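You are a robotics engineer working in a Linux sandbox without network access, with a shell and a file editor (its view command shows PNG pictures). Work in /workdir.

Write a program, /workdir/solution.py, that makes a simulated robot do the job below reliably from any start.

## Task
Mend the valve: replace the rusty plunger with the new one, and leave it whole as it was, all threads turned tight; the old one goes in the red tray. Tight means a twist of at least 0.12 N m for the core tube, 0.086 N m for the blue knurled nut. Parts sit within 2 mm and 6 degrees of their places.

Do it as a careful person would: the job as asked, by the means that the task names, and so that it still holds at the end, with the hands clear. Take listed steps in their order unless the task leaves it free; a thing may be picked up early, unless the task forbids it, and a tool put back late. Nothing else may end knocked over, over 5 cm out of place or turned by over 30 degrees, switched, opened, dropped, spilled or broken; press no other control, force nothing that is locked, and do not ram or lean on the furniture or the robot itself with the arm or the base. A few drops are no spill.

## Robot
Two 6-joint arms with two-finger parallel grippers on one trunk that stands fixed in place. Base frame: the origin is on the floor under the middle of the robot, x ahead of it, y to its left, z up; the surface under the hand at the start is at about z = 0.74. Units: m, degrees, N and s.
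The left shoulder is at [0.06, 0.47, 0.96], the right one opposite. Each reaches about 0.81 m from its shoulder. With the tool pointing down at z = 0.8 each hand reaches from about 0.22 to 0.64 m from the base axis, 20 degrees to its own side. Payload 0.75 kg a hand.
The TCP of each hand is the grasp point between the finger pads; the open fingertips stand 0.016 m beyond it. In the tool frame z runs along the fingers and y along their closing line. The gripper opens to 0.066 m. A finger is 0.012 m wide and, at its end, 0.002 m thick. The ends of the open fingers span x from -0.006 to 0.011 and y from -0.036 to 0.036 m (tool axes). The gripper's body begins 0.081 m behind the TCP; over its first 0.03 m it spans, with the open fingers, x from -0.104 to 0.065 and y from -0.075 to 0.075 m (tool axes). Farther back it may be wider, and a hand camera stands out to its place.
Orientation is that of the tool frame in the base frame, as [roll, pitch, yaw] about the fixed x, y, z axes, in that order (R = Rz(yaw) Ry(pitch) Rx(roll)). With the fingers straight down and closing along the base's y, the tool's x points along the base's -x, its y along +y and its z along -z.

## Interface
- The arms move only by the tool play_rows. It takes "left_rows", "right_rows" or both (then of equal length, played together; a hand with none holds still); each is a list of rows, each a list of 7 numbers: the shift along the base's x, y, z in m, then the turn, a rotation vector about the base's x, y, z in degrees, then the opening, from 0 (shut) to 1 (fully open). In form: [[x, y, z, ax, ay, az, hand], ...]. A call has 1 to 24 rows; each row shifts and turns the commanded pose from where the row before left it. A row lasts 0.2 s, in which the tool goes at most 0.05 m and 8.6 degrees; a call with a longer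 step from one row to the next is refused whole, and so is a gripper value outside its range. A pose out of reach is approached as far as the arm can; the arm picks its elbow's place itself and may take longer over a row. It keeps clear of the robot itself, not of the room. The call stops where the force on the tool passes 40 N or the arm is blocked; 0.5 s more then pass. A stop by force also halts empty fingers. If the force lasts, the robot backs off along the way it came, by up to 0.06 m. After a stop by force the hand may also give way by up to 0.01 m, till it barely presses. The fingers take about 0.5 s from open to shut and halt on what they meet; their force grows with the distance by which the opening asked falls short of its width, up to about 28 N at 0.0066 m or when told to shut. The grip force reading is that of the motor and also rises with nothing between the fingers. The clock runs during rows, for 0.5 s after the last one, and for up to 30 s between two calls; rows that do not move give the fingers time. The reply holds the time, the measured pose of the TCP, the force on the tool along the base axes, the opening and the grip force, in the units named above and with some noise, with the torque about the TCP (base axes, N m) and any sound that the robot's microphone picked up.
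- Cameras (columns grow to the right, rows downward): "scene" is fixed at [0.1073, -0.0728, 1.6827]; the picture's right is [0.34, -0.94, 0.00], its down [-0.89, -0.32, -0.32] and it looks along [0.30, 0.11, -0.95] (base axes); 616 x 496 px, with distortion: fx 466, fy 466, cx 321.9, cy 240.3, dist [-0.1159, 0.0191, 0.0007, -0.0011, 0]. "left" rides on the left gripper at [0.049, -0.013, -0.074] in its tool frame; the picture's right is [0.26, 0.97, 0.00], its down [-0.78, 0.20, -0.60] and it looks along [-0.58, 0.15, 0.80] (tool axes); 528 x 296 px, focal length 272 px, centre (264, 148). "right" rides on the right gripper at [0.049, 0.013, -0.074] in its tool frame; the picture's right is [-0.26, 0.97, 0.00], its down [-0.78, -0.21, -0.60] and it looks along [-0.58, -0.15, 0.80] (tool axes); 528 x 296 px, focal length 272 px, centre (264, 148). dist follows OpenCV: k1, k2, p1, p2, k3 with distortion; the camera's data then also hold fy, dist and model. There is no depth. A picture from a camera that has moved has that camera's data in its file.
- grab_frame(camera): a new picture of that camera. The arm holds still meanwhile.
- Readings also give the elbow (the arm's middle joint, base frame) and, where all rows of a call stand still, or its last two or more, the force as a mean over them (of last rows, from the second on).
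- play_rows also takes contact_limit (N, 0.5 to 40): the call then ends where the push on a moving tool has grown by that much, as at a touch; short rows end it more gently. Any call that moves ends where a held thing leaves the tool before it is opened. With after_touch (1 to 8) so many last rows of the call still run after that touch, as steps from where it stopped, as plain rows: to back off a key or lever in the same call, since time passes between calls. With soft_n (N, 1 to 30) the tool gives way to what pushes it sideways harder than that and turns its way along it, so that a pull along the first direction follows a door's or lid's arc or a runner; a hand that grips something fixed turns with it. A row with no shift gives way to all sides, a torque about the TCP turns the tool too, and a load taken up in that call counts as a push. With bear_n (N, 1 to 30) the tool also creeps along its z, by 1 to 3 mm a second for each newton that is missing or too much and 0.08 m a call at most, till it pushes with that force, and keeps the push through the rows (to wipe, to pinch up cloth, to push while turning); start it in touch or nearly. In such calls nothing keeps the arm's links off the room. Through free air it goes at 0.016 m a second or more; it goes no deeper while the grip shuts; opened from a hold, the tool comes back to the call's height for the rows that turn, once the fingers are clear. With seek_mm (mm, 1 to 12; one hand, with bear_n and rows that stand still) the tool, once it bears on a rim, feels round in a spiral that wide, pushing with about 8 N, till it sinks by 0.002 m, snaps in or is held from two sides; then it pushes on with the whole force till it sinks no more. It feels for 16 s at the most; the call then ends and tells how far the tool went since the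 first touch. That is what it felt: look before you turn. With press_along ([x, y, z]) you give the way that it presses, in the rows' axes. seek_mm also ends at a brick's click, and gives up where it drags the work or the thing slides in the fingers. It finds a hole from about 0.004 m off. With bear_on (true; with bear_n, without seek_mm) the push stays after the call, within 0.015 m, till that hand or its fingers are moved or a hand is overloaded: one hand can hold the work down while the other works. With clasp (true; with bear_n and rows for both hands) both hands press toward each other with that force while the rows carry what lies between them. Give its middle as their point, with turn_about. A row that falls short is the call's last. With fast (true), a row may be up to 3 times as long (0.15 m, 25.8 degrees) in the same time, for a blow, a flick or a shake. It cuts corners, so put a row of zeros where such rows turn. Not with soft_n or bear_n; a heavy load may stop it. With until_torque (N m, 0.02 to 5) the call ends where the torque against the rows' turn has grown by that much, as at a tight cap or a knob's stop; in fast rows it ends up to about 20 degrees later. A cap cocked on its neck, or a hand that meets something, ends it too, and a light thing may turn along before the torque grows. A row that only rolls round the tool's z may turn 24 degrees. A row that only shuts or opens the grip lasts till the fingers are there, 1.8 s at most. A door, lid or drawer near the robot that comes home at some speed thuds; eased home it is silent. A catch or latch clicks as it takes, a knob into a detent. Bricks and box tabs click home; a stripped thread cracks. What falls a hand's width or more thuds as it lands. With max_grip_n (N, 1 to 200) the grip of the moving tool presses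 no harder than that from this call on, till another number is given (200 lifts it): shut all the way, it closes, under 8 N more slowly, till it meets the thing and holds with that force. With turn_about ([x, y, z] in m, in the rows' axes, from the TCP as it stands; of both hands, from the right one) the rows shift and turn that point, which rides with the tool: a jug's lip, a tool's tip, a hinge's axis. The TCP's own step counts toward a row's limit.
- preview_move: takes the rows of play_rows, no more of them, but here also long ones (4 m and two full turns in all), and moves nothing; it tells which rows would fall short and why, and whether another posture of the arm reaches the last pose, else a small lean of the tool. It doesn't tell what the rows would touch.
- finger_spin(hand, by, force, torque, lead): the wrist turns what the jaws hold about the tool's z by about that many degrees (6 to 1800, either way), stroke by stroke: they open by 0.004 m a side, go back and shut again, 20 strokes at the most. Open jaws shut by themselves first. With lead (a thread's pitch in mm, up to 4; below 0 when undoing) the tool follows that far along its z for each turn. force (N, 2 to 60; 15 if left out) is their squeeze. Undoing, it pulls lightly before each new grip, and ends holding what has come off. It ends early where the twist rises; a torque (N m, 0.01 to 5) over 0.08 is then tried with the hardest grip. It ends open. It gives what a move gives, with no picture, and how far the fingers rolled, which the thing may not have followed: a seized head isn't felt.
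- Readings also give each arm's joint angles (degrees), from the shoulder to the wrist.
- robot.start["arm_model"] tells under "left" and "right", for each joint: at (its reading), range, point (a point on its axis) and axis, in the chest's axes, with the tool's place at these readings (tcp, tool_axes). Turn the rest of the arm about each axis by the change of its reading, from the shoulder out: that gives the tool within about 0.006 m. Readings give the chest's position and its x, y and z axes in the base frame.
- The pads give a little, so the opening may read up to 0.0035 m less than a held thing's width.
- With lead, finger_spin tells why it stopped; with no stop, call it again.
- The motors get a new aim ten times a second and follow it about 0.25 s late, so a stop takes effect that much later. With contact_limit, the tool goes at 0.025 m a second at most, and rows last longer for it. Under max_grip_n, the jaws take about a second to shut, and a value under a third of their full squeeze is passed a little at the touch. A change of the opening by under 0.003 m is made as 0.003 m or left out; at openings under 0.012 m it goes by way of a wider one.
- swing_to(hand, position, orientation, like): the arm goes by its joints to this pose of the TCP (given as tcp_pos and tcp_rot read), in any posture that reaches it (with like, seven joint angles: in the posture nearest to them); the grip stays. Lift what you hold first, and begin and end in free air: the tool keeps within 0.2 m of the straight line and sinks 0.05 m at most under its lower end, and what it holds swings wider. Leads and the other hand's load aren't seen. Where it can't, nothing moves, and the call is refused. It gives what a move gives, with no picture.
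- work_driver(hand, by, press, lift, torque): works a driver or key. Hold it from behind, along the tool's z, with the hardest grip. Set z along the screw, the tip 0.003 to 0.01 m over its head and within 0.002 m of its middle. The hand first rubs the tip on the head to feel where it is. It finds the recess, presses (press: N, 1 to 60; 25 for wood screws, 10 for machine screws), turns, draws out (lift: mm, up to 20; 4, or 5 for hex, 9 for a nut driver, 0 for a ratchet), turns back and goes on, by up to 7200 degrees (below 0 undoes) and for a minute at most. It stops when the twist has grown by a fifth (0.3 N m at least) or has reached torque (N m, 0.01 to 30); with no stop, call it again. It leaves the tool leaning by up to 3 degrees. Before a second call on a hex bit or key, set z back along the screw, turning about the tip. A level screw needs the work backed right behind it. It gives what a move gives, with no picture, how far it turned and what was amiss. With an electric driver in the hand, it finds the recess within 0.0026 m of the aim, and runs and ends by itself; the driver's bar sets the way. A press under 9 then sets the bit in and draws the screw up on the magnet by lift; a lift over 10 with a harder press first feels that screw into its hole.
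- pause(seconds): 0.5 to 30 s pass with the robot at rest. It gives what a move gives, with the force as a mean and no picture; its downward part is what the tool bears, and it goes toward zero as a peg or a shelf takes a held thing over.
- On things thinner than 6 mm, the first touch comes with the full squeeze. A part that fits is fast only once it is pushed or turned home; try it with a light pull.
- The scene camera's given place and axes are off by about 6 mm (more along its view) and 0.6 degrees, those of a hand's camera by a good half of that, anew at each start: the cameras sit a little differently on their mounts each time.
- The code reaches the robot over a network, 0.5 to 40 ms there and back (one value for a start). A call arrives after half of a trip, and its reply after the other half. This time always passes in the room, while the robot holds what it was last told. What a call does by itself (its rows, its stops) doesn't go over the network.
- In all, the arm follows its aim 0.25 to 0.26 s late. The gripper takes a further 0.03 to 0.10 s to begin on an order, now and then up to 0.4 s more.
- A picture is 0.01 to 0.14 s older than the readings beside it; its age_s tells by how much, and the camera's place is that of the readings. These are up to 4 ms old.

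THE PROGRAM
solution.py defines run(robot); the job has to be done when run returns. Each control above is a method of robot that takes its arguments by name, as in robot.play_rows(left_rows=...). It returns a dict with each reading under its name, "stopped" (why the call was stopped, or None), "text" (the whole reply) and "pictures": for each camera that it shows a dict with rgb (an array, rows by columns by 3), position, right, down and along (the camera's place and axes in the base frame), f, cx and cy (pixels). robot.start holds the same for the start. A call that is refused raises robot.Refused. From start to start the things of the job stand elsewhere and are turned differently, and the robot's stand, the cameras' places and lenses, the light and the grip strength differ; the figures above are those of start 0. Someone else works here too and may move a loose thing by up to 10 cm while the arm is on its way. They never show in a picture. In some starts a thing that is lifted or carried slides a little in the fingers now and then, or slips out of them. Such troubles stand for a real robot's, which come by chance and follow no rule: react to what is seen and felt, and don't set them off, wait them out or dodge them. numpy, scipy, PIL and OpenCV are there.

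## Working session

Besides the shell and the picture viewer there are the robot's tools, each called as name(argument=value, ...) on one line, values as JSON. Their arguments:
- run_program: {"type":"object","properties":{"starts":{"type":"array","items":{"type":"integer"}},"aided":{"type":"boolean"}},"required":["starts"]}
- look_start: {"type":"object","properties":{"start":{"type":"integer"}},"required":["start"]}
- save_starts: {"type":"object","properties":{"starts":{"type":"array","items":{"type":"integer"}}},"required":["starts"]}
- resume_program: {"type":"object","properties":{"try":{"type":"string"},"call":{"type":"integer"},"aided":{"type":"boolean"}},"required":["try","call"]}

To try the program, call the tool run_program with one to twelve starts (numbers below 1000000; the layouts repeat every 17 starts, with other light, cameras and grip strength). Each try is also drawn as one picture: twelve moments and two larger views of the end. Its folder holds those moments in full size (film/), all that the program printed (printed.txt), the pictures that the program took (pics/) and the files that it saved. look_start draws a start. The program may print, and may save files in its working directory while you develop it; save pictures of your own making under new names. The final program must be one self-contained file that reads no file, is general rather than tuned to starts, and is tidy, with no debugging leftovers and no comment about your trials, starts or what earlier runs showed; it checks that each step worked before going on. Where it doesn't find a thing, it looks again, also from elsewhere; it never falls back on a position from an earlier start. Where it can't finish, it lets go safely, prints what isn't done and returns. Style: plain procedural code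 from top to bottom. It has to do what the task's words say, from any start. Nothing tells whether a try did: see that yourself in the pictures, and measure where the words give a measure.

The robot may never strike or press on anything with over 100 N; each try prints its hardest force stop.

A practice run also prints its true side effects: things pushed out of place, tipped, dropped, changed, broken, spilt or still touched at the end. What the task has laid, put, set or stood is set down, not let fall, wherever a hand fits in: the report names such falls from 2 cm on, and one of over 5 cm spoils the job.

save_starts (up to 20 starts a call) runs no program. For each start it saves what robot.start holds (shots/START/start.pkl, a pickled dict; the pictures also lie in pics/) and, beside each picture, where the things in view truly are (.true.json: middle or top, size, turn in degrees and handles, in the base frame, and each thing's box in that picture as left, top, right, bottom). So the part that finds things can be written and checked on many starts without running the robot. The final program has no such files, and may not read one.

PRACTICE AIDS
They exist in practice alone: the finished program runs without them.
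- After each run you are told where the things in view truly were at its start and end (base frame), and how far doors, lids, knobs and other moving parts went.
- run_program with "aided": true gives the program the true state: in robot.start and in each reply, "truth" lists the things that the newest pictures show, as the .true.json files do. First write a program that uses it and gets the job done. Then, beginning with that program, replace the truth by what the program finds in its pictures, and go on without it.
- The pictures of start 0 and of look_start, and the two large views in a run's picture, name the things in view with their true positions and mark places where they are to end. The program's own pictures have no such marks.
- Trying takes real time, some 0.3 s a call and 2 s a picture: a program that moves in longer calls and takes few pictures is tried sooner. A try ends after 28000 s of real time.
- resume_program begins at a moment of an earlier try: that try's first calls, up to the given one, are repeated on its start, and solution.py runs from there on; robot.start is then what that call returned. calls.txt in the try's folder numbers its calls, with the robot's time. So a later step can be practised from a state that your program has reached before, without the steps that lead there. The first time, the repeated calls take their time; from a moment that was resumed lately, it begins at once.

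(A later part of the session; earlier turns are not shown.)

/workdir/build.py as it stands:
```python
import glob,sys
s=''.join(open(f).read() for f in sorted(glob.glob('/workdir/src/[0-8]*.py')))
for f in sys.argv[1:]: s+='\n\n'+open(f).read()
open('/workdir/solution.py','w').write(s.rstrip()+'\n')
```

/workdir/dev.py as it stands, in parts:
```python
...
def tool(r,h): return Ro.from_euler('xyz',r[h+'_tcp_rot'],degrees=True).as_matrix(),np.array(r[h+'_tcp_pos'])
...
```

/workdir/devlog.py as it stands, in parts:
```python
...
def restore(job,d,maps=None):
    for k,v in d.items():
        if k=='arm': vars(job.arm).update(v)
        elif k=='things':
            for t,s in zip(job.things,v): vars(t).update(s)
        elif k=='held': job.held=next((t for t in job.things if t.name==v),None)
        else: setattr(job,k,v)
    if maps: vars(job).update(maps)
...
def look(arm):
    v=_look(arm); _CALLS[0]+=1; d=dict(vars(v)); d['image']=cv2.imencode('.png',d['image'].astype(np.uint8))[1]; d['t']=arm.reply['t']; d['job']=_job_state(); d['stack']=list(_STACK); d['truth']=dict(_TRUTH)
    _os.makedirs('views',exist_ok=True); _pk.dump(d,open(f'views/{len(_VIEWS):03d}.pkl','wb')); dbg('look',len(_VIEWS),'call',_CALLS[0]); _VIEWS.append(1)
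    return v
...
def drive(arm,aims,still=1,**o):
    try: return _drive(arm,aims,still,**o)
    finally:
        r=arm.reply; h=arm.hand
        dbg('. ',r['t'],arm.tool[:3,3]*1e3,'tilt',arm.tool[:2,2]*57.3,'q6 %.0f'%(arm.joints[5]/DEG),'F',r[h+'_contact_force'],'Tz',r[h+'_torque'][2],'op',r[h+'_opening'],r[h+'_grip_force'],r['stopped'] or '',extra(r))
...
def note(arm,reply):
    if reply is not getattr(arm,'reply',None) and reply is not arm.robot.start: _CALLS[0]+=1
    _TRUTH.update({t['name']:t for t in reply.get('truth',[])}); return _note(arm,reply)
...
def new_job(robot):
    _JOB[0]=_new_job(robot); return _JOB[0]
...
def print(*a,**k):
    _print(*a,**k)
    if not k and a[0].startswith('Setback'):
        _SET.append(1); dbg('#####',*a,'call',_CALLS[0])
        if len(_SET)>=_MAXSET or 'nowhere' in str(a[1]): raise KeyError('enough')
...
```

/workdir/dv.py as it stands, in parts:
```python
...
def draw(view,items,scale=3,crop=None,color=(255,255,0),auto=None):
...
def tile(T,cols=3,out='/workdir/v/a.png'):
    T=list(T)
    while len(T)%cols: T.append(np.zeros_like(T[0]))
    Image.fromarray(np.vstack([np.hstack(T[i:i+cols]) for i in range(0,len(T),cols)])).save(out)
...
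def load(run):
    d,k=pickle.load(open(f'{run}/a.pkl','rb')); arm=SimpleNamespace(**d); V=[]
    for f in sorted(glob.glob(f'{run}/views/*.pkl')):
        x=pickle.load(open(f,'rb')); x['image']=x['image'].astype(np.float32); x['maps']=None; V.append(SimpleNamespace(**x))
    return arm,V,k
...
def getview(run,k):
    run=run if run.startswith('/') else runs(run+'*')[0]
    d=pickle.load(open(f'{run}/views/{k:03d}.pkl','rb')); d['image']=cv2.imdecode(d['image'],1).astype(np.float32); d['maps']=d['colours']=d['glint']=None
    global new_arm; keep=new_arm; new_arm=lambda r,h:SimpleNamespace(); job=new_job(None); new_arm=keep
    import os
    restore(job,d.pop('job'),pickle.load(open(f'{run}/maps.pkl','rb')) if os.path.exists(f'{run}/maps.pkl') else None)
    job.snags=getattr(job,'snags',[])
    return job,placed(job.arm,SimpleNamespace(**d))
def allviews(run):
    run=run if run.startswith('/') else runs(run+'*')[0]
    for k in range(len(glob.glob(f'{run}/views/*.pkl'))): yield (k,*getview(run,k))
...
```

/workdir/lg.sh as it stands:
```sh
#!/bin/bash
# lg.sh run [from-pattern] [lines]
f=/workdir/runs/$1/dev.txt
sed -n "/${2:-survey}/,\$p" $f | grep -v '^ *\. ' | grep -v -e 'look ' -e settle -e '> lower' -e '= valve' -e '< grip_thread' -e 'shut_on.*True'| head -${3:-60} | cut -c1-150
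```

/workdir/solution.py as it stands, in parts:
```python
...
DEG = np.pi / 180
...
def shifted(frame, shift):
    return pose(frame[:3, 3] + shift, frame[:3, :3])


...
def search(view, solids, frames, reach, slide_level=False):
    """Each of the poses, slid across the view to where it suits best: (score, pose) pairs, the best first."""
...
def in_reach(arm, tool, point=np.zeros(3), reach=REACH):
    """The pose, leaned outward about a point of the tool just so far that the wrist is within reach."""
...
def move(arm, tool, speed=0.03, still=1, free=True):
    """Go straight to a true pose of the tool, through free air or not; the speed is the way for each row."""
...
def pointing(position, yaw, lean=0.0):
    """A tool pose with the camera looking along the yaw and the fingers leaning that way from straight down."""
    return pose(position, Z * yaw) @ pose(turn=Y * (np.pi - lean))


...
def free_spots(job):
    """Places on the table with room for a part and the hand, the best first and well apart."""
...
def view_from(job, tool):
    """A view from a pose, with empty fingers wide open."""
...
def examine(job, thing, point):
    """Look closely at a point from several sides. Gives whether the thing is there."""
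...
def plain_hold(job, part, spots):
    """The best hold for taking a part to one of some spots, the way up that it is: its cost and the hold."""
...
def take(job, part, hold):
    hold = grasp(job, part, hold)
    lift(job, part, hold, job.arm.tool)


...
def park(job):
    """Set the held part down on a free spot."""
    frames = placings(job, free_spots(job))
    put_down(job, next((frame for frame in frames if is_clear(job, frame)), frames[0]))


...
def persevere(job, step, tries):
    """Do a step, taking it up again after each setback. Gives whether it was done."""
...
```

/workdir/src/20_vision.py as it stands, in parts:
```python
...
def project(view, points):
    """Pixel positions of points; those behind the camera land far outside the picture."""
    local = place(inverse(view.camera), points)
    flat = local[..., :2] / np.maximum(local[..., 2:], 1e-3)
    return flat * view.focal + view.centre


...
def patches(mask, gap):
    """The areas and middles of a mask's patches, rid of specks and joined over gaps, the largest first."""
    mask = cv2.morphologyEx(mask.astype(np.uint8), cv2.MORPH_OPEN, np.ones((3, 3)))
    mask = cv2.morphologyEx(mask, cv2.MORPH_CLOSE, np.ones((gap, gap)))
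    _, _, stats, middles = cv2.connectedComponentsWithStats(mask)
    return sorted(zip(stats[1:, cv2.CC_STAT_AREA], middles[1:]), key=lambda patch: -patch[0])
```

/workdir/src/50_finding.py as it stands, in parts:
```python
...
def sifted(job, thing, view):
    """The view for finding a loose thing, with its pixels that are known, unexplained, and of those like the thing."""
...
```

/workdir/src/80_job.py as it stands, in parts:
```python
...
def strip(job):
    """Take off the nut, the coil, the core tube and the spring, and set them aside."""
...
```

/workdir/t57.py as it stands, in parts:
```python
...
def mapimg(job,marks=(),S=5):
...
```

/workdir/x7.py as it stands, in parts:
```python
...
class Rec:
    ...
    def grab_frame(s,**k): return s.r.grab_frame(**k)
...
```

```bash
cd /workdir && grep -n "look " runs/049_start95/dev.txt | awk '{print $3":"$5}' | tr '\n' ' ' | cut -c1-700; sed -n '/= match fit 0.78 m0.00 n291/,/> park/p' runs/049_start95/dev.txt | cut -c1-150; cat > t65.py <<'EOF'
from dv import *
T=[]
for k,job,v in allviews('049_start95'):
    if 'in_valve' in v.stack and 'strip' in v.stack and len(T)<2 and not job.tube.seated:
        T.append(draw(v,[(job.spring.solids,job.valve@job.spring.seat)],scale=4,auto=(400,400))); print(k,[n for n in v.truth], v.truth.get('plunger spring'))
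    if 'put_down' in v.stack and job.tube.pose is not None and job.spring.seated:
        T.append(draw(v,[(job.tube.solids,job.tube.pose)],scale=2,auto=(400,400))); print(k,v.truth.get('plunger spring'))
tile(T,3)
EOF
python t65.py
```

```text
0:3 1:6 2:9 3:12 4:15 5:20 6:24 7:28 8:32 9:35 10:38 11:41 12:44 13:47 14:51 15:55 16:59 17:72 18:81 19:93 20:103 21:112 22:123 23:134 24:149 25:173 26:180 27:185 28:219 29:237 30:259 31:268 32:277 33:297 34:323 35:345 36:352 37:355 38:359 39:362 40:366 41:369 42:372 43:375 44:379 45:382 46:385 47:388 48:392 49:395 50:399 51:402 52:405 53:410 54:431 55:457 56:464 57:469 58:482 59:484 60:512 61:515 62:519 63:522 64:526 65:529 66:532 67:535 68:539 69:542 70:545 71:548 72:552 73:555 74:559 75:562 76:565 77:568 78:572 79:575 80:579 81:582 82:585 83:588 84:592 85:595 86:598 87:601 88:605 89:608 90:612 91:615 92:618 93:621 94:625 95:628 96:632 97:635 98:638 99:641 100:645 101:648 102:651 103:654 1
      = match fit 0.78 m0.00 n291 <[423.  149.1 800.5] z[  1   0 100] y147>
        .  450.4 [423.9 148.8 826.5] tilt [ 0.2 -0. ] q6 -143 F [-0.3, 0.2, 1.0] Tz -0.04 op 0.0544 0.1  
        .  451.5 [423.4 149.  826.4] tilt [ 0.1 -0. ] q6 -142 F [1.5, -0.6, 0.3] Tz 0.04 op 0.0544 0.0  
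      = settle <[422.9 149.1 825.6] z[   0    0 -100] y-3> -> True
        .  452.6 [423.4 149.1 826.3] tilt [ 0. -0.] q6 -142 F [-0.5, 0.3, 1.1] Tz 0.04 op 0.0355 33.3  
        .  453.6 [423.4 149.1 826.3] tilt [ 0. -0.] q6 -142 F [-0.4, 0.4, 0.9] Tz 0.09 op 0.0355 32.6  
      = shut_on core tube 0.036 -> True
    < grip_thread <[422.9 149.1 800.6] z[  0   0 100] y147>
    .  457.5 [423.1 149.5 827.2] tilt [-0.1  0.1] q6 159 F [-0.6, 2.2, -1.4] Tz -0.03 op 0.0355 33.1  
      .  458.7 [423.1 149.4 827.6] tilt [-0.1  0.1] q6 159 F [-0.1, -0.1, -2.8] Tz -0.1 op 0.0355 33.2  
      .  460.0 [422.4 150.  831.2] tilt [-0.4  0.7] q6 159 F [2.8, -0.6, -5.7] Tz -0.03 op 0.0355 33.7  
    = comes_off  -> True
    > draw_up <[423.1 149.5 827.2] z[   0    0 -100] y-61> 0.045 call 304
      .  461.2 [422.2 148.5 836.4] tilt [-0.2  0.2] q6 159 F [2.9, -1.1, -4.0] Tz -0.11 op 0.0355 32.8  
      .  462.3 [422.5 149.3 839. ] tilt [-0.3  0.5] q6 160 F [1.2, -0.1, -4.5] Tz -0.02 op 0.0355 32.9  
      .  463.5 [422.7 149.4 841.6] tilt [-0.1  0.5] q6 160 F [0.9, 0.3, -4.1] Tz -0.07 op 0.0355 33.1  
      .  464.6 [422.9 149.1 845.4] tilt [-0.   0.5] q6 160 F [1.0, -0.1, -4.3] Tz -0.08 op 0.0355 32.8  
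      .  465.8 [423.5 149.  847.9] tilt [0.2 0.5] q6 160 F [2.0, -1.8, -4.7] Tz -0.06 op 0.0355 32.9  
      .  466.9 [423.7 149.  852.6] tilt [0.4 0.5] q6 160 F [3.4, -3.0, -3.5] Tz -0.08 op 0.0355 33.1  
      .  468.0 [421.4 150.  853.8] tilt [-0.2  0.8] q6 160 F [-0.8, 1.1, -4.4] Tz -0.08 op 0.0355 32.6  
      .  469.2 [422.5 149.3 856.5] tilt [-0.   0.7] q6 160 F [0.3, 0.2, -4.6] Tz -0.06 op 0.0355 32.7  
      .  470.3 [423.  148.9 860.4] tilt [0.2 0.5] q6 160 F [1.6, -1.4, -4.7] Tz -0.05 op 0.0355 33.5  
      .  471.5 [423.6 148.9 865.1] tilt [0.5 0.4] q6 160 F [2.0, -2.5, -3.4] Tz -0.02 op 0.0355 33.0  
      .  472.6 [423.  149.9 866.6] tilt [0.1 0.8] q6 160 F [0.1, 0.1, -4.7] Tz -0.04 op 0.0355 32.6  
      .  473.8 [422.7 148.9 869.5] tilt [-0.   0.7] q6 160 F [0.0, -0.7, -3.1] Tz -0.08 op 0.0355 33.0  
      .  474.9 [422.8 149.5 871.7] tilt [0.  0.7] q6 160 F [0.0, -0.4, -4.5] Tz -0.08 op 0.0355 33.3  
      .  476.1 [423.7 148.8 875.5] tilt [0.4 0.5] q6 160 F [2.7, -2.4, -3.8] Tz -0.04 op 0.0355 32.4  
  > park  call 318
35 None
36 ['new plunger', 'black coil', 'core tube', 'blue knurled nut', 'reject tray', 'plunger holder', 'red tray', 'red lead', 'blue lead', 'blue plug', 'red plug', 'valve leaflet', 'rusty plunger'] None
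```

View /workdir/v/a.png

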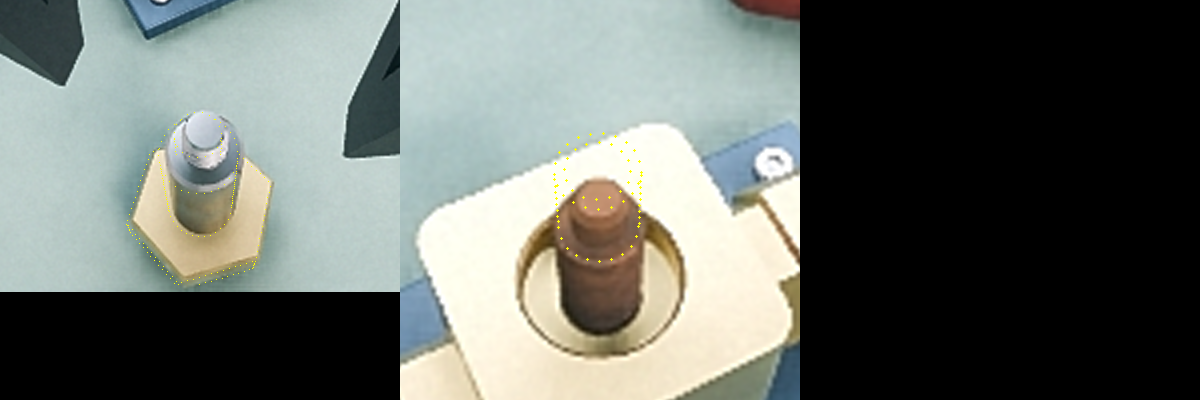

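```bash
cd /workdir && ls runs/049_start95/ runs/049_start95/film | head -40; cat > t65.py <<'EOF'
from dv import *
T=[]
for k,job,v in allviews('049_start95'):
    if k in (33,34,35,36): T.append(draw(v,[],scale=1.3))
    if 'plunger spring' in v.truth: print(k,v.truth['plunger spring']); break
tile(T,2)
EOF
python t65.py; grep -n -i "sound\|thud\|click" runs/049_start95/dev.txt | head
```

```text
runs/049_start95/:
calls.txt
dev.txt
film
film.png
maps.pkl
pics
printed.txt
solution.py
truth.pkl
views

runs/049_start95/film:
00_0s.png
01_49s.png
02_105s.png
03_172s.png
04_271s.png
05_415s.png
06_576s.png
07_789s.png
08_978s.png
09_1215s.png
10_1424s.png
11_1707s.png
```

View /workdir/v/a.png

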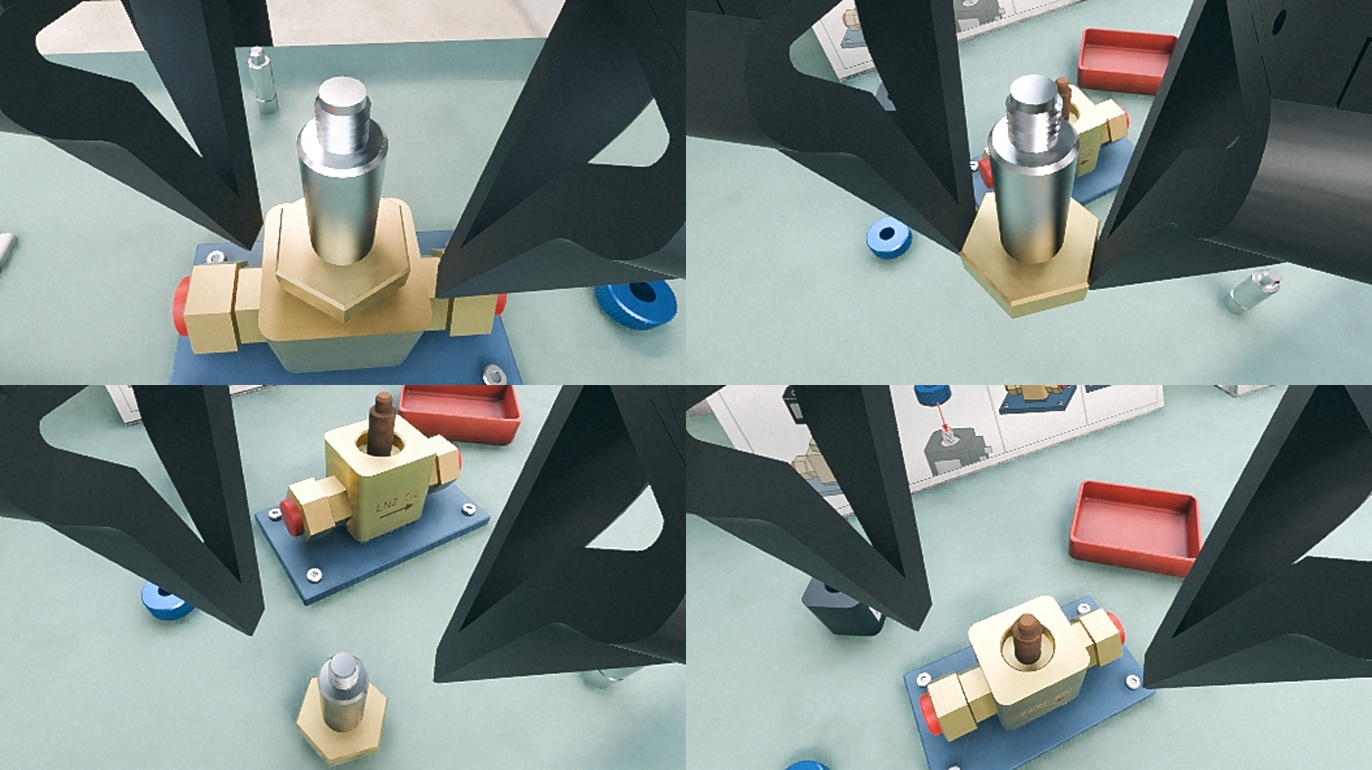

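View /workdir/runs/049_start95/film.png

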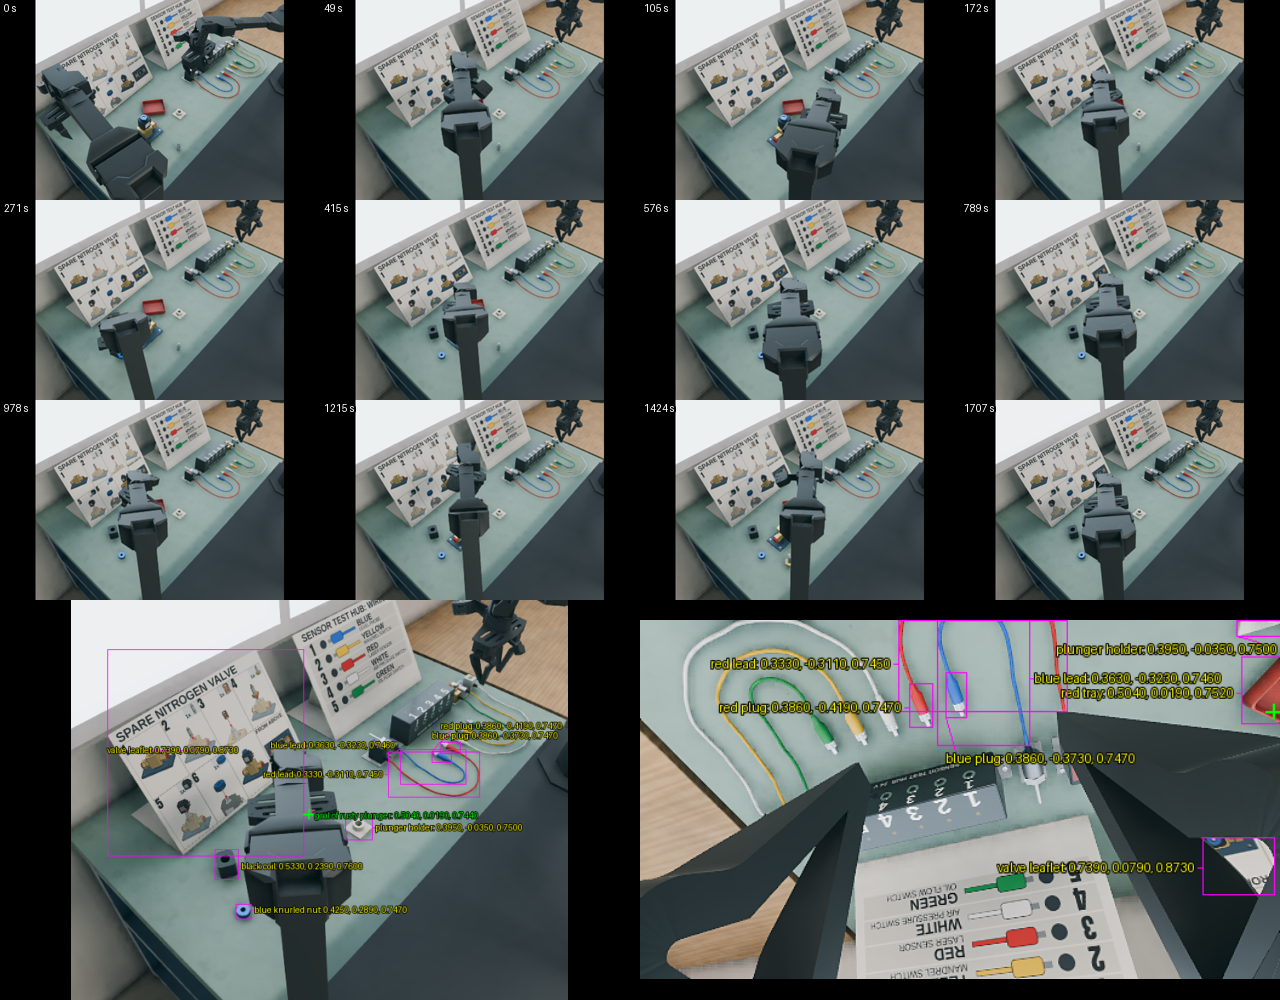

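```bash
cd /workdir && grep -l restore x*.py; cat x8.py | head -40; grep -n "^35[3-6]\b" runs/049_start95/calls.txt | cut -c1-200; sed -n '353,358p' runs/049_start95/calls.txt | cut -c1-200
```

```text
np.set_printoptions(suppress=True,precision=1,linewidth=200)
def run(robot):
    arm=new_arm(robot,'left')
    move(new_arm(robot, "right"), pointing([0.3, -0.33, TABLE + 0.32], 0))
    def at(p,w,r): return in_reach(arm,pointing(p,heading(np.array(p)-arm.points[1])+w),reach=r)
    f=open('log.txt','w')
    p=[.3,-.065,.87]
    move(arm,at([.3,0,.95],0,.595))
    E6=np.eye(6)[5]*DEG
    def test(w,aims,still=1,n=8):
        J=[];Zs=[]
        for k in range(n):
            drive(arm,[arm.aim+(-1 if arm.aim[5]>0 else 1)*a*E6 for a in aims],still); J.append(arm.joints[2]/DEG); Zs.append(arm.tool[2,3]*1e3)
        print(w,'q4',np.array(J),'z',np.array(Zs),file=f,flush=True)
    for r in (.595,.587,.578):
        move(arm,at(p,0,r)); print(r,file=f)
        test('still',[0],1,4)
        test('6',[6,0])
        test('2',[2,0])
        test('slow',[2,4,6,4,2,0])
        test('long still',[6,0],5)
353:353 522.0 s play_rows
354:354 523.0 s play_rows
355:355 523.0 s grab_frame
356:356 524.3 s play_rows
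353 522.0 s play_rows
354 523.0 s play_rows
355 523.0 s grab_frame
356 524.3 s play_rows
357 528.3 s play_rows
358 529.4 s play_rows
```

```bash
cd /workdir && cat > mkres.py <<'EOF'
"""mkres.py RUN VIEW body.py [extras]: solution.py that restores the job as it was at a view, then runs body(job)."""
import sys,glob,pickle,base64,zlib,subprocess,re
run=glob.glob(f'/workdir/runs/{sys.argv[1]}*')[0]; k=int(sys.argv[2])
d=pickle.load(open(f'{run}/views/{k:03d}.pkl','rb')); blob=base64.b64encode(zlib.compress(pickle.dumps((d['job'],pickle.load(open(f'{run}/maps.pkl','rb')))))).decode()
open('/workdir/v/res.py','w').write(f'''
import base64,zlib
_BLOB="{blob}"
_new_arm=new_arm
def _restored(robot):
    global new_arm
    new_arm=lambda r,h:SimpleNamespace(robot=r); job=new_job(robot); new_arm=_new_arm
    restore(job,*_pk.loads(zlib.decompress(base64.b64decode(_BLOB)))); job.arm.reply=robot.start; drive(job.arm,[]); return job
def finish(job,first=0):
    steps=[("strip",strip,10),("discard",discard,8),("rebuild",rebuild,16)][first:]
    while steps and persevere(job,*steps[0][1:]): steps.pop(0)
    persevere(job,withdraw,3); print("left: %s"%steps)
def _run(robot): body(_restored(robot))
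''')
subprocess.run(['python','build.py','devlog.py','v/res.py',*sys.argv[3:]])
print(run.split('/')[-1],re.search(rf'look {k} call (\d+)',open(f'{run}/dev.txt').read()).group(1),d['stack'])
EOF
cat > b1.py <<'EOF'
def body(job):
    def show(s): print(s,[(n,t.get('centre'),t.get('tilt')) for n,t in _TRUTH.items() if n in('plunger spring','core tube')])
    old=job.tube.pose
    take(job,job.tube,plain_hold(job,job.tube,free_spots(job)[:2])[1])
    look(job.arm); show('lifted')
    move(job.arm,shifted(job.arm.tool,Z*0.03)); look(job.arm); show('higher')
    view_from(job,in_reach(job.arm,pointing(job.valve[:3,3]+[-.08,.1,.2],0,70*DEG)))
    job.arm.robot.grab_frame(camera='scene'); note(job.arm,job.arm.robot.pause(seconds=1)); show('leaned')
    park(job); examine(job,job.spring,old[:3,3]); show('end'); print(job.spring.pose)
EOF
python mkres.py 049_start95 37 b1.py
```

```text
049_start95 355 ['strip', 'in_valve']
```

resume_program(try="049_start95", call=355, aided=true)

```text
start 95: the program crashed; ended at 628 s after 73 calls; force stops 0; side effects: none; picture: runs/050_start95/film.png
truly, at the start (base frame, m): new plunger middle [0.277, 0.113, 0.763], turned 133.0 degrees; black coil middle [0.425, 0.151, 0.834], turned -90.0 degrees; core tube middle [0.425, 0.155, 0.83], turned -90.0 degrees; blue knurled nut middle [0.425, 0.155, 0.86], turned -90.0 degrees; reject tray top [0.504, 0.019, 0.744], turned -129.0 degrees; plunger holder middle [0.395, -0.035, 0.75], turned -90.0 degrees; red tray middle [0.504, 0.019, 0.752], turned -129.0 degrees; red lead middle [0.333, -0.311, 0.745]; blue lead middle [0.363, -0.323, 0.746]; blue plug middle [0.386, -0.373, 0.747], turned -90.0 degrees; red plug middle [0.386, -0.419, 0.747],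 turned -90.0 degrees
truly, at the end (base frame, m): plunger spring middle [0.32, 0.237, 0.748], turned 106.0 degrees; black coil middle [0.533, 0.239, 0.76], turned -29.0 degrees; core tube middle [0.35, 0.286, 0.774], turned -114.0 degrees; blue knurled nut middle [0.425, 0.289, 0.747], turned 180.0 degrees; plunger holder middle [0.395, -0.035, 0.75], turned -90.0 degrees; red tray middle [0.504, 0.019, 0.752], turned -129.0 degrees; red lead middle [0.333, -0.311, 0.745]; blue lead middle [0.363, -0.323, 0.746]; blue plug middle [0.386, -0.373, 0.747], turned -90.0 degrees; red plug middle [0.386, -0.419, 0.747], turned -90.0 degrees; valve leaflet middle [0.739, 0.079, 0.873], turned -86.0 degrees
lifted [('core tube', [0.32, 0.237, 0.785], 0)]
higher [('core tube', [0.32, 0.237, 0.815], 0)]
leaned [('core tube', [0.352, 0.256, 0.936], 70)]
end [('core tube', [0.35, 0.286, 0.774], 0), ('plunger spring', [0.32, 0.237, 0.748], 0)]
[[ 1.   0.   0.   0.3]
 [-0.   1.   0.   0.2]
 [-0.  -0.   1.   0.7]
 [ 0.   0.   0.   1. ]]
Traceback (most recent call last):
  File "solution.py", line 2014, in run
    try: _run(robot)
         ~~~~^^^^^^^
  File "solution.py", line 2032, in _run
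    def _run(robot): body(_restored(robot))
                     ~~~~^^^^^^^^^^^^^^^^^^
  File "solution.py", line 2043, in body
    park(job); examine(job,job.spring,old[:3,3]); show('end'); print(job.spring.pose)
                                                               ~~~~~^^^^^^^^^^^^^^^^^
  File "solution.py", line 2009, in print
    if not k and a[0].startswith('Setback'):
                 ^^^^^^^^^^^^^^^
AttributeError: 'numpy.ndarray' object has no attribute 'startswith'
```

```bash
cd /workdir && ./lg.sh 049_start89 'induced drop of new' 75 | cut -c1-140
```

```text
    ! insert induced drop of new plunger in refit/insert
  ! refit induced drop of new plunger in refit/insert
! rebuild induced drop of new plunger in refit/insert
##### Setback: induced drop of new plunger in refit/insert call 533
> free_hand  call 533
> rebuild  call 537
  > refit new plunger call 537
    > in_valve new plunger call 537
      = match fit 0.22 m0.00 n43 <[429.4 204.3 782.1] z[  0   0 100] y90>
      = match fit 0.42 m0.00 n40 <[428.5 202.8 779.8] z[  0   0 100] y89>
    < in_valve False
    > hunt new plunger call 544
      > recognise new plunger call 557
        = leads new plunger -> fit 0.28 m0.02 n126 <[392.3 123.8 753.7] z[55 83  0] y-130>
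      < recognise False
      > recognise new plunger call 570
        = leads new plunger -> 
      < recognise False
      > in_valve new plunger call 570
        = match fit 0.26 m0.00 n43 <[429.3 204.1 781.8] z[  0   0 100] y90>
        = match fit 0.40 m0.00 n41 <[428.5 202.8 779.5] z[  0   0 100] y90>
      < in_valve False
      > on_valve new plunger call 577
        = perch new plunger -> fit 0.69 m0.63 n229 <[433.8 213.  800.1] z[-46 -82  35] y-123>
      < on_valve True
    < hunt True
    > fetch new plunger 0 call 587
      > shift new plunger call 587
        = best_hold new plunger -> (1.679, <[22.2  0.  34.9] z[-64   0 -77] y180>)
        > take new plunger <[22.2  0.  34.9] z[-64   0 -77] y180> call 587
          > grasp new plunger <[22.2  0.  34.9] z[-64   0 -77] y180> call 587
            = convincing fit 0.33 m0.20 n70 <[430.  219.9 800.1] z[-51 -79  35] y-126> -> True
            = convincing fit 0.23 m0.13 n64 <[424.7 225.3 800. ] z[-42 -84  35] y-120> -> False
          ! grasp the new plunger is not where it was
        ! take the new plunger is not where it was
      ! shift the new plunger is not where it was
    ! fetch the new plunger is not where it was
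  ! refit the new plunger is not where it was
! rebuild the new plunger is not where it was
##### Setback: the new plunger is not where it was call 596
> free_hand  call 596
> rebuild  call 597
  > refit new plunger call 597
    > in_valve new plunger call 597
      = match fit 0.55 m0.00 n43 <[428.  204.5 781.4] z[  0   0 100] y90>
    < in_valve True
    > in_valve new plunger call 601
      = match fit 0.26 m0.00 n45 <[429.4 204.  782.5] z[  0   0 100] y90>
      = match fit 0.39 m0.00 n42 <[428.5 203.  780.7] z[  0   0 100] y89>
    < in_valve False
  ! refit the new plunger isn't in its place
! rebuild the new plunger isn't in its place
##### Setback: the new plunger isn't in its place call 607
> free_hand  call 607
> rebuild  call 608
  > refit new plunger call 608
    > in_valve new plunger call 608
      = match fit 0.52 m0.00 n43 <[427.6 204.  781.9] z[  0   0 100] y90>
    < in_valve True
    > in_valve new plunger call 612
      = match fit 0.24 m0.00 n43 <[429.4 204.2 781.5] z[  0   0 100] y89>
      = match fit 0.43 m0.00 n43 <[428.4 202.9 780. ] z[  0   0 100] y91>
    < in_valve True
  > refit spring call 618
    > fetch spring 0 call 618
      = best_hold spring 0 -> (0.04946, <[ 3.6  0.  20.5] z[   0    0 -100] y60>)
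      > take spring <[ 3.6  0.  20.5] z[   0    0 -100] y60> call 618
        > grasp spring <[ 3.6  0.  20.5] z[   0    0 -100] y60> call 618
          = convincing fit 0.73 m0.39 n38 <[503.8 332.3 739.8] z[ -1   0 100] y106> -> True
          = convincing fit 0.77 m0.59 n63 <[504.2 332.5 739.7] z[ -2  -1 100] y106> -> True
          < lower -0.0006317
        < grasp <[ 3.4 -0.6 19. ] z[   0    0 -100] y60>
    > insert  call 636
    ! insert induced drop of spring in refit/insert
  ! refit induced drop of spring in refit/insert
```

```bash
cd /workdir && ./lg.sh 049_start87 'induced drop of core tube in park.is_clear call' 22 | cut -c1-170;  ./lg.sh 049_start87 '> refit core tube' 50 | cut -c1-170
```

```text
##### Setback: induced drop of core tube in park/is_clear call 312
> free_hand  call 312
> strip  call 316
  > hunt core tube call 316
    > recognise core tube call 330
      = leads core tube -> fit 0.29 m0.08 n87 <[604.9 105.3 739.4] z[  0   0 100] y27> | fit 0.20 m0.06 n106 <[183.5  76.1 761.1] z[-28  93 -24] y-74>
      > examine core tube call 330
        = leads core tube -> 
      < examine False
    < recognise False
    > recognise core tube call 356
      = leads core tube -> fit 0.66 m0.33 n91 <[508.5 405.7 761.2] z[ 29  93 -23] y-107> | fit 0.24 m0.07 n172 <[566.5 262.9 760.9] z[ 37 -90 -24] y11
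      > examine core tube call 356
        = leads core tube -> fit 0.23 m-0.01 n61 <[415.8 507.4 761.2] z[-97 -12 -23] y7>
        = convincing fit 0.23 m-0.01 n61 <[415.8 507.4 761.2] z[-97 -12 -23] y7> -> False
      < examine False
      > examine core tube call 368
        = leads core tube -> 
      < examine False
    < recognise False
    > in_valve core tube call 376
      = match fit 0.17 m0.00 n170 <[379.2 198.6 802. ] z[  0  -1 100] y153>
  > refit core tube call 718
    > fetch core tube 2.793 call 718
      > shift core tube call 718
        = best_hold core tube -> (234.3, <[30.6  0.  32.4] z[-81   0 -59] y180>)
        = best_hold core tube -> (191.7, <[-20.5   0.  -10.5] z[72  0 69] y180>)
        > take core tube <[-20.5   0.  -10.5] z[72  0 69] y180> call 718
          > grasp core tube <[-20.5   0.  -10.5] z[72  0 69] y180> call 718
            = convincing fit 0.00 m0.00 n0 <[ 596.7 -183.1  761. ] z[-12 -96 -24] y83> -> False
          ! grasp the core tube is not where it was
        ! take the core tube is not where it was
      ! shift the core tube is not where it was
    ! fetch the core tube is not where it was
  ! refit the core tube is not where it was
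! rebuild the core tube is not where it was
##### Setback: the core tube is not where it was call 722
> free_hand  call 722
> rebuild  call 723
  > hunt core tube call 723
    > recognise core tube call 737
      = leads core tube -> fit 0.24 m0.17 n60 <[655.5  41.3 761.5] z[-92 -30 -24] y18> | fit 0.29 m0.10 n227 <[ 445.7 -199.8  739.3] z[  0   0 100] y3
      > examine core tube call 737
        = leads core tube -> fit 0.13 m0.01 n188 <[ 837.4 -132.3  761.3] z[ 18  95 -24] y-101>
        = convincing fit 0.13 m0.01 n188 <[ 837.4 -132.3  761.3] z[ 18  95 -24] y-101> -> False
      < examine False
      > examine core tube call 749
        = leads core tube -> fit 0.27 m0.16 n25 <[ 643.7 -198.2  761.2] z[-97   8 -23] y-5> | fit 0.24 m0.04 n398 <[ 445.2 -238.2  739.5] z[  0  -1 10
        = convincing fit 0.27 m0.16 n25 <[ 643.7 -198.2  761.2] z[-97   8 -23] y-5> -> False
      < examine False
    < recognise False
    > recognise core tube call 777
      = leads core tube -> fit 0.68 m0.34 n92 <[508.9 405.8 761.1] z[ 29  93 -24] y-107> | fit 0.26 m0.07 n198 <[577.5 245.4 760.9] z[ 49 -84 -24] y12
      > examine core tube call 777
        = leads core tube -> fit 0.24 m-0.01 n62 <[413.9 509.8 761.2] z[-96 -12 -23] y7>
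        = convincing fit 0.24 m-0.01 n62 <[413.9 509.8 761.2] z[-96 -12 -23] y7> -> False
      < examine False
      > examine core tube call 789
        = leads core tube -> 
      < examine False
    < recognise False
    > in_valve core tube call 789
      = match fit 0.18 m0.00 n170 <[379.1 198.1 803. ] z[  0  -1 100] y-163>
      = match fit 0.22 m0.00 n158 <[379.8 200.6 802.5] z[  0   0 100] y165>
    < in_valve False
    > on_valve core tube call 796
      = perch core tube -> fit 0.29 m0.29 n419 <[377.2 210.  788.4] z[-26  -4  96] y175>
    < on_valve False
    > recognise core tube call 819
      = leads core tube -> fit 0.12 m0.07 n32 <[198.5 465.3 761.3] z[-36 -90 -23] y68> | fit 0.13 m-0.03 n10 <[143.9 455.3 739.4] z[  0   0 100] y-2>
      > examine core tube call 819
        = leads core tube -> fit 0.23 m0.08 n44 <[311.5 479.5 761.2] z[-96  14 -23] y-8>
```

```bash
cd /workdir && cat > t65.py <<'EOF'
from t57 import *
T=[]
for k,job,v in allviews('049_start87'):
    if 36<=k<=46: 
        print(k,v.stack[-1],v.truth['core tube'].get('centre'),v.truth['core tube'].get('tilt'))
        if k>=39: T.append(draw(v,[],scale=0.9))
    if k==46: break
m=mapimg(job,[(np.array([.52,.437,0]),(255,0,0))],S=2); T.append(cv2.copyMakeBorder(m[:266],0,0,0,475-360,0))
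tile(T,3)
EOF
python t65.py
```

```text
36 grip_thread [0.375, 0.205, 0.831] 0
37 grip_thread [0.375, 0.205, 0.832] 0
38 grip_thread [0.375, 0.205, 0.833] 0
39 hunt [0.516, 0.44, 0.754] 104
40 hunt [0.516, 0.44, 0.754] 104
41 hunt [0.516, 0.44, 0.754] 104
42 hunt [0.516, 0.44, 0.754] 104
43 examine [0.516, 0.44, 0.754] 104
44 examine [0.516, 0.44, 0.754] 104
45 examine [0.516, 0.44, 0.754] 104
46 hunt [0.516, 0.44, 0.754] 104
```

View /workdir/v/a.png

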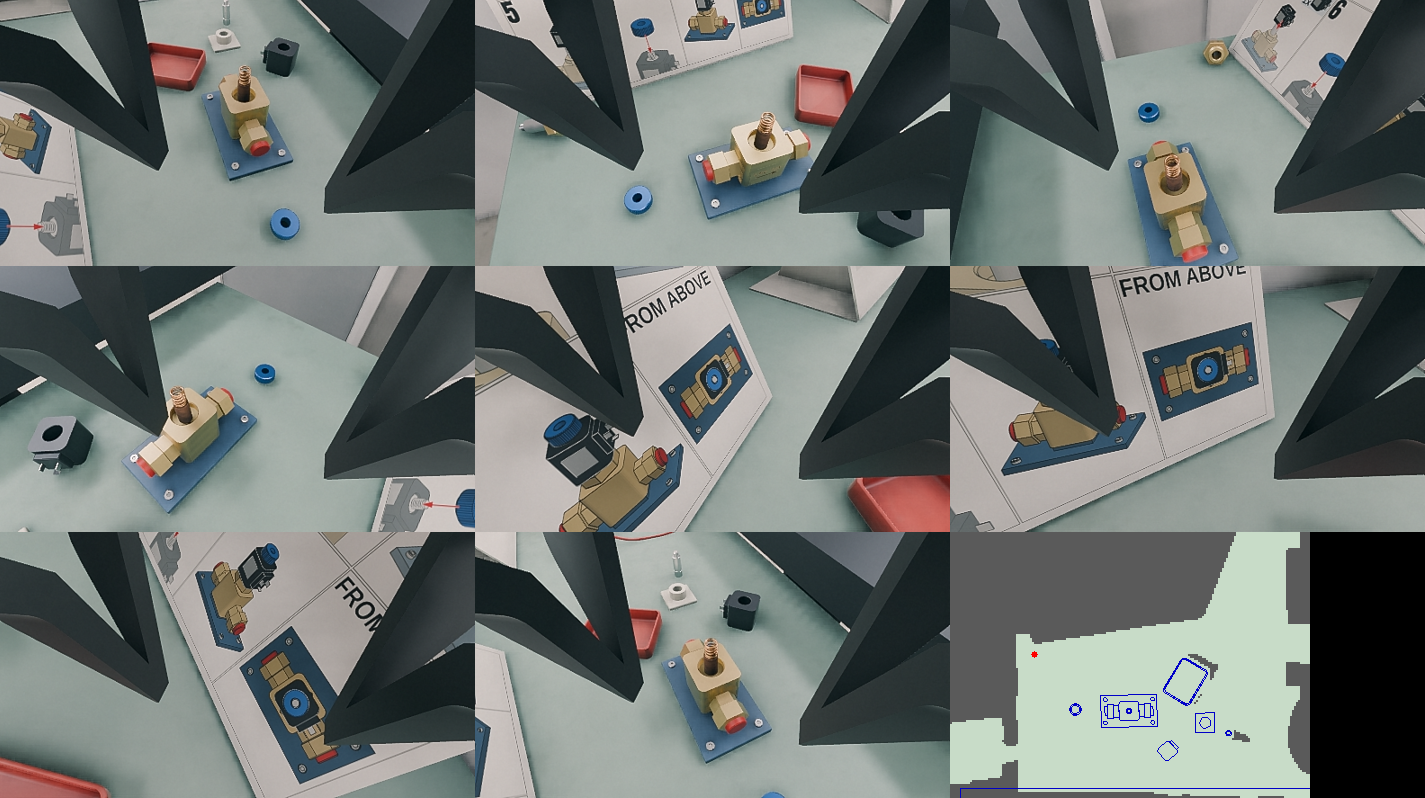

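```bash
cd /workdir && cat > t65.py <<'EOF'
from t57 import *
T=[]
for k in (50,51,52):
    job,v=getview('049_start87',k); print(v.stack,v.tool[:3,3],v.tool[:3,2]); v=sifted(job,job.tube,v)
    T.append(draw(v,[],scale=0.9)); 
    w=SimpleNamespace(**vars(v)); w.image=np.dstack([v.alike,v.odd,v.known])*200.; T.append(draw(w,[],scale=.9))
    print([(a,p.round()) for a,p in patches(v.alike,7)[:4]], project(v,np.array([.52,.437,.755])))
tile([T[i] for i in (0,2,4,1,3,5)],3)
EOF
python t65.py
```

```text
['strip', 'hunt', 'recognise', 'examine'] [0.48 0.45 0.85] [ 0.01  0.   -1.  ]
[(np.int32(33366), array([224., 218.])), (np.int32(29197), array([431.,  70.])), (np.int32(12), array([339., 158.])), (np.int32(6), array([295.,   0.]))] [260.66 113.95]
['strip', 'hunt', 'recognise', 'examine'] [0.47 0.43 0.85] [ 0.01 -0.   -1.  ]
[(np.int32(65884), array([313., 156.]))] [262.52 113.31]
['strip', 'hunt', 'recognise', 'examine'] [0.5  0.39 0.84] [-0. -0. -1.]
[(np.int32(54135), array([203., 174.])), (np.int32(6507), array([480., 123.]))] [262.9  117.62]
```

View /workdir/v/a.png

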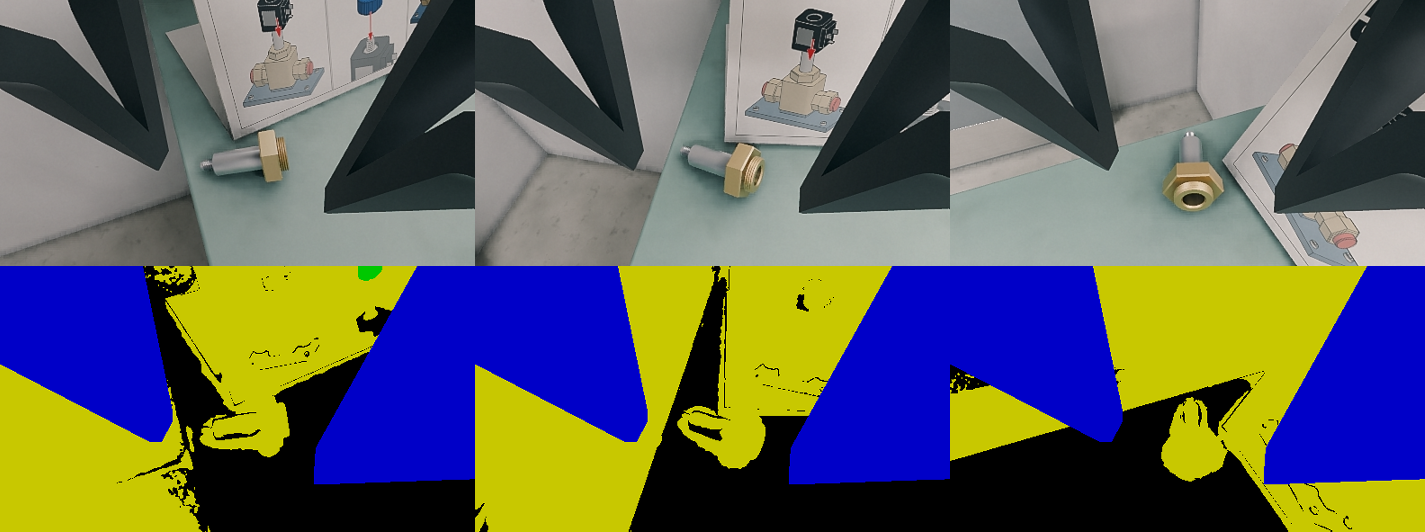

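```bash
cd /workdir && cat > t66.py <<'EOF'
import re,glob,collections,numpy as np
S=collections.defaultdict(list)
for f in sorted(glob.glob('runs/04[5689]*/dev.txt')):
    L=open(f).read().split('\n'); name=None
    for l in L:
        m=re.search(r'> in_valve (.*) call',l)
        if m: name=m.group(1); sc=[]
        m=re.search(r'= match fit (\S+)',l)
        if m and name: sc.append(float(m.group(1)))
        if '< in_valve' in l: S[name,'True' in l].append((sc,f.split('/')[1])); name=None
for k in sorted(S):
    v=S[k]
    if k[1]: print(k,len(v),'min..',[(s,r[:3]+r[9:]) for s,r in sorted(v,key=lambda x:x[0][-1])[:6]],'median',np.median([s[-1] for s,_ in v]),'two views',sum(len(s)>1 for s,_ in v))
    else: print(k,len(v),'max',sorted([max(s) for s,_ in v])[-6:])
print()
for f in sorted(glob.glob('runs/04[5689]*/dev.txt')):
    L=open(f).read().split('\n'); out=[]
    for i,l in enumerate(L):
        if '= comes_off' in l:
            z=[float(re.search(r'\[(.*?)\]',x).group(1).split()[2]) for x in L[i-2:i]]; F=re.search(r'F \[(.*?)\]',L[i-1]).group(1).split(',')[2]
            out.append('%s%.1f/%s'%('T' if 'True' in l else 'f',z[1]-z[0],F.strip()))
    print(f.split('/')[1][:3]+f.split('/')[1][9:],*out)
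EOF
python t66.py
```

```text
('coil', False) 3 max [0.28, 0.28, 0.29]
('coil', True) 163 min.. [([0.55], '04567'), ([0.57], '04567'), ([0.6], '04567'), ([0.61], '04567'), ([0.61], '04664'), ([0.62], '04871')] median 0.71 two views 1
('core tube', False) 2 max [0.22, 0.22]
('core tube', True) 39 min.. [([0.52], '04567'), ([0.56], '04542'), ([0.57], '04652'), ([0.57], '04880'), ([0.59], '04536'), ([0.6], '04871')] median 0.69 two views 0
('new plunger', False) 3 max [0.39, 0.4, 0.42]
('new plunger', True) 44 min.. [([0.24, 0.43], '04989'), ([0.48], '04567'), ([0.52], '04989'), ([0.55], '04989'), ([0.64], '04661'), ([0.66], '04880')] median 0.74 two views 1
('nut', False) 1 max [0.19]
('nut', True) 36 min.. [([0.64], '04567'), ([0.66], '04871'), ([0.66], '04880'), ([0.67], '04868'), ([0.67], '04991'), ([0.7], '04535')] median 0.74 two views 0
('spring', False) 32 max [0.34, 0.35, 0.36, 0.38, 0.39, 0.39]
('spring', True) 93 min.. [([0.43], '04880'), ([0.46], '04989'), ([0.48], '04567'), ([0.49], '04661'), ([0.51], '04664'), ([0.54], '04661')] median 0.69 two views 0

04534 f0.7/-15.2 T4.9/-2.6 f0.0/-15.1 T4.0/-3.9 f1.9/-13.8 f0.1/-12.9
04535 f2.2/-19.1 T7.9/-3.1 f0.2/-23.2 T5.0/-5.0 f0.3/-17.2 f0.2/-15.3
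04536 f0.5/-20.7 T9.0/-3.3 f0.2/-23.3 T6.0/-3.9 f0.2/-20.3 f0.3/-21.3
04537 f3.9/-13.6 T7.2/-3.4 f0.3/-19.8 T6.4/-6.9 f1.1/-13.1 f0.0/-14.5
04538 f1.5/-15.4 T5.6/-3.7 f1.0/-20.5 T4.6/-5.9 f1.2/-16.1 f0.9/-18.1
04539 f2.2/-17.3 T9.5/-3.6 f0.9/-22.1 T6.1/-5.7 f0.8/-16.6 f0.7/-19.8
04541 f0.8/-15.6 T8.0/-3.2 f0.2/-19.9 T3.7/-4.7 T5.3/-5.1 f0.2/-12.4 f0.3/-13.9
04542 f1.2/-14.4 T6.2/-3.1 f0.2/-18.6 T5.7/-4.8 f0.3/-15.5 f0.8/-15.4
04543 f0.2/-14.2 f1.2/-0.3 T2.7/-0.4 T6.7/-3.5 f0.2/-16.6 f0.2/-13.3
04545 f1.8/-11.3 T3.6/-2.9 f0.3/-21.3 T2.6/-6.2 f0.1/-13.6 f0.0/-14.2
04546 f1.3/-16.3 T6.5/-3.1 f0.1/-17.5 T4.0/-5.1 f0.2/-17.2 f0.2/-14.7
04567 f2.7/-14.5 T9.2/-2.6 f0.5/-20.4 T5.1/-4.5 f1.1/-14.0 f1.4/-15.5
04651 f1.1/-13.0 T7.0/-2.9 f0.1/-16.1 T5.5/-3.8
04652 f1.6/-14.9 T7.0/-2.5 f0.1/-20.1 T5.7/-4.0 T8.4/-2.9 f1.0/-14.3
04653 f1.3/-18.8 T9.5/-3.7 f0.1/-23.0 T6.4/-4.9 f0.1/-19.1
04654 f1.1/-20.0 T8.1/-3.1
04655 f0.2/-18.7 T5.4/-2.8 T10.9/-2.9 T6.6/-4.2
04656 f2.0/-15.1 T6.8/-2.5 f0.4/-21.4 T8.8/-4.6 f0.8/-16.9 f1.1/-15.3
04657
04658 f1.6/-13.4 T5.7/-2.2 f0.2/-12.1 T3.0/-5.2 f1.6/-15.2 f0.2/-14.1
04659 f1.3/-14.9 T6.0/-2.8 f0.7/-19.2 T6.8/-4.6
04661 f0.4/-16.7 T6.3/-2.6 f0.2/-14.6 T3.8/-4.6
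04662 f0.1/-14.3 T4.1/-2.1 f0.1/-17.0 T4.0/-3.6 f0.1/-12.8 f0.2/-17.2
04664 f0.4/-15.5 T6.1/-3.3 f0.4/-23.0 T4.9/-5.0
04868 f0.0/-15.4 T4.9/-2.9 f-0.1/-15.1 f2.3/-6.7 T5.1/-4.6 f0.3/-16.1 f0.2/-17.2
04869 f1.3/-15.8 T8.0/-2.5 f0.1/-22.6 T5.8/-3.8 f0.4/-16.8 f0.7/-16.9
04871 f0.8/-17.2 T7.8/-3.4 f0.0/-22.9 T5.3/-3.9 f0.1/-15.8 f0.1/-16.6
04873 f0.6/-14.3 T8.3/-3.8 f0.3/-22.2 T5.1/-4.8 f0.5/-19.3 f0.4/-19.8
04875 f0.3/-11.8 T5.7/-3.2 f0.2/-13.9 T2.8/-5.4 f0.3/-12.7 f0.3/-14.6
04876 f1.0/-17.5 T8.3/-2.3 f0.2/-17.7 T4.7/-3.7 f0.7/-18.1 f0.3/-19.4
04877 f0.4/-14.5 T4.8/-1.1 f0.2/-14.5 f2.0/-4.1 f-0.3/-10.4 T7.9/-2.7 f0.2/-5.1 f0.2/-13.7
04878 f0.3/-17.4 T6.6/-2.3 f0.1/-18.0 T2.5/-5.1 f1.2/-15.2 f0.4/-14.9
04879 f1.7/-13.4 T5.7/-3.5 f0.1/-16.5 T3.6/-5.4 f0.5/-12.1 f1.4/-13.6
04880 f1.0/-16.5 T8.2/-2.6 f0.4/-21.6 T8.3/-4.2 f0.6/-16.4 f0.8/-15.5
04882 f1.1/-17.9 T8.1/-3.1 f0.3/-21.7 T4.9/-4.4 f0.3/-17.7 f0.4/-18.0
04884 f1.1/-17.0 T8.2/-5.0 f0.1/-21.3 T7.0/-4.4 f1.2/-17.8 f1.4/-15.1
049101 f2.0/-15.1 T7.9/-3.0 f0.5/-20.4 T6.7/-5.1 f1.1/-15.8 f0.6/-16.2
04985 f0.8/-12.9 T6.4/-2.9 f1.0/-14.1 T3.9/-4.2 f1.0/-10.2 f1.9/-12.6
04986 f0.2/-21.1 T9.7/-3.1 f0.0/-20.8 T5.4/-4.7 f0.0/-16.5 f0.2/-17.9
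04987 f0.4/-18.4 T7.3/-2.2 f0.0/-19.3 T8.0/-4.2
04988 f0.1/-20.7 T9.0/-3.4 f0.0/-22.7 T7.2/-5.5 f0.7/-19.1 f0.6/-20.2
04989 f0.7/-16.0 T7.0/-4.0 f0.1/-17.2 T6.0/-5.2
04990 f1.8/-14.2 T8.1/-2.5 f0.4/-16.5 T5.7/-4.8 f0.8/-14.3 f2.5/-13.0
04991 f0.0/-14.5 T6.3/-2.7 f0.1/-13.4 T3.5/-4.3 f0.0/-13.7 f0.1/-16.7
04994 f0.2/-10.6 f2.3/-1.4
04995 f0.4/-14.8 T8.0/-3.7 f0.1/-14.3 T3.6/-5.7
04997 f1.5/-16.5 T6.9/-3.3 f0.3/-23.0 T5.3/-5.0 f0.9/-18.5 f0.9/-15.8
04998 f2.7/-16.4 T7.2/-3.2 f-0.1/-21.3 T5.6/-6.3 f-0.1/-17.1 f0.1/-16.5
```

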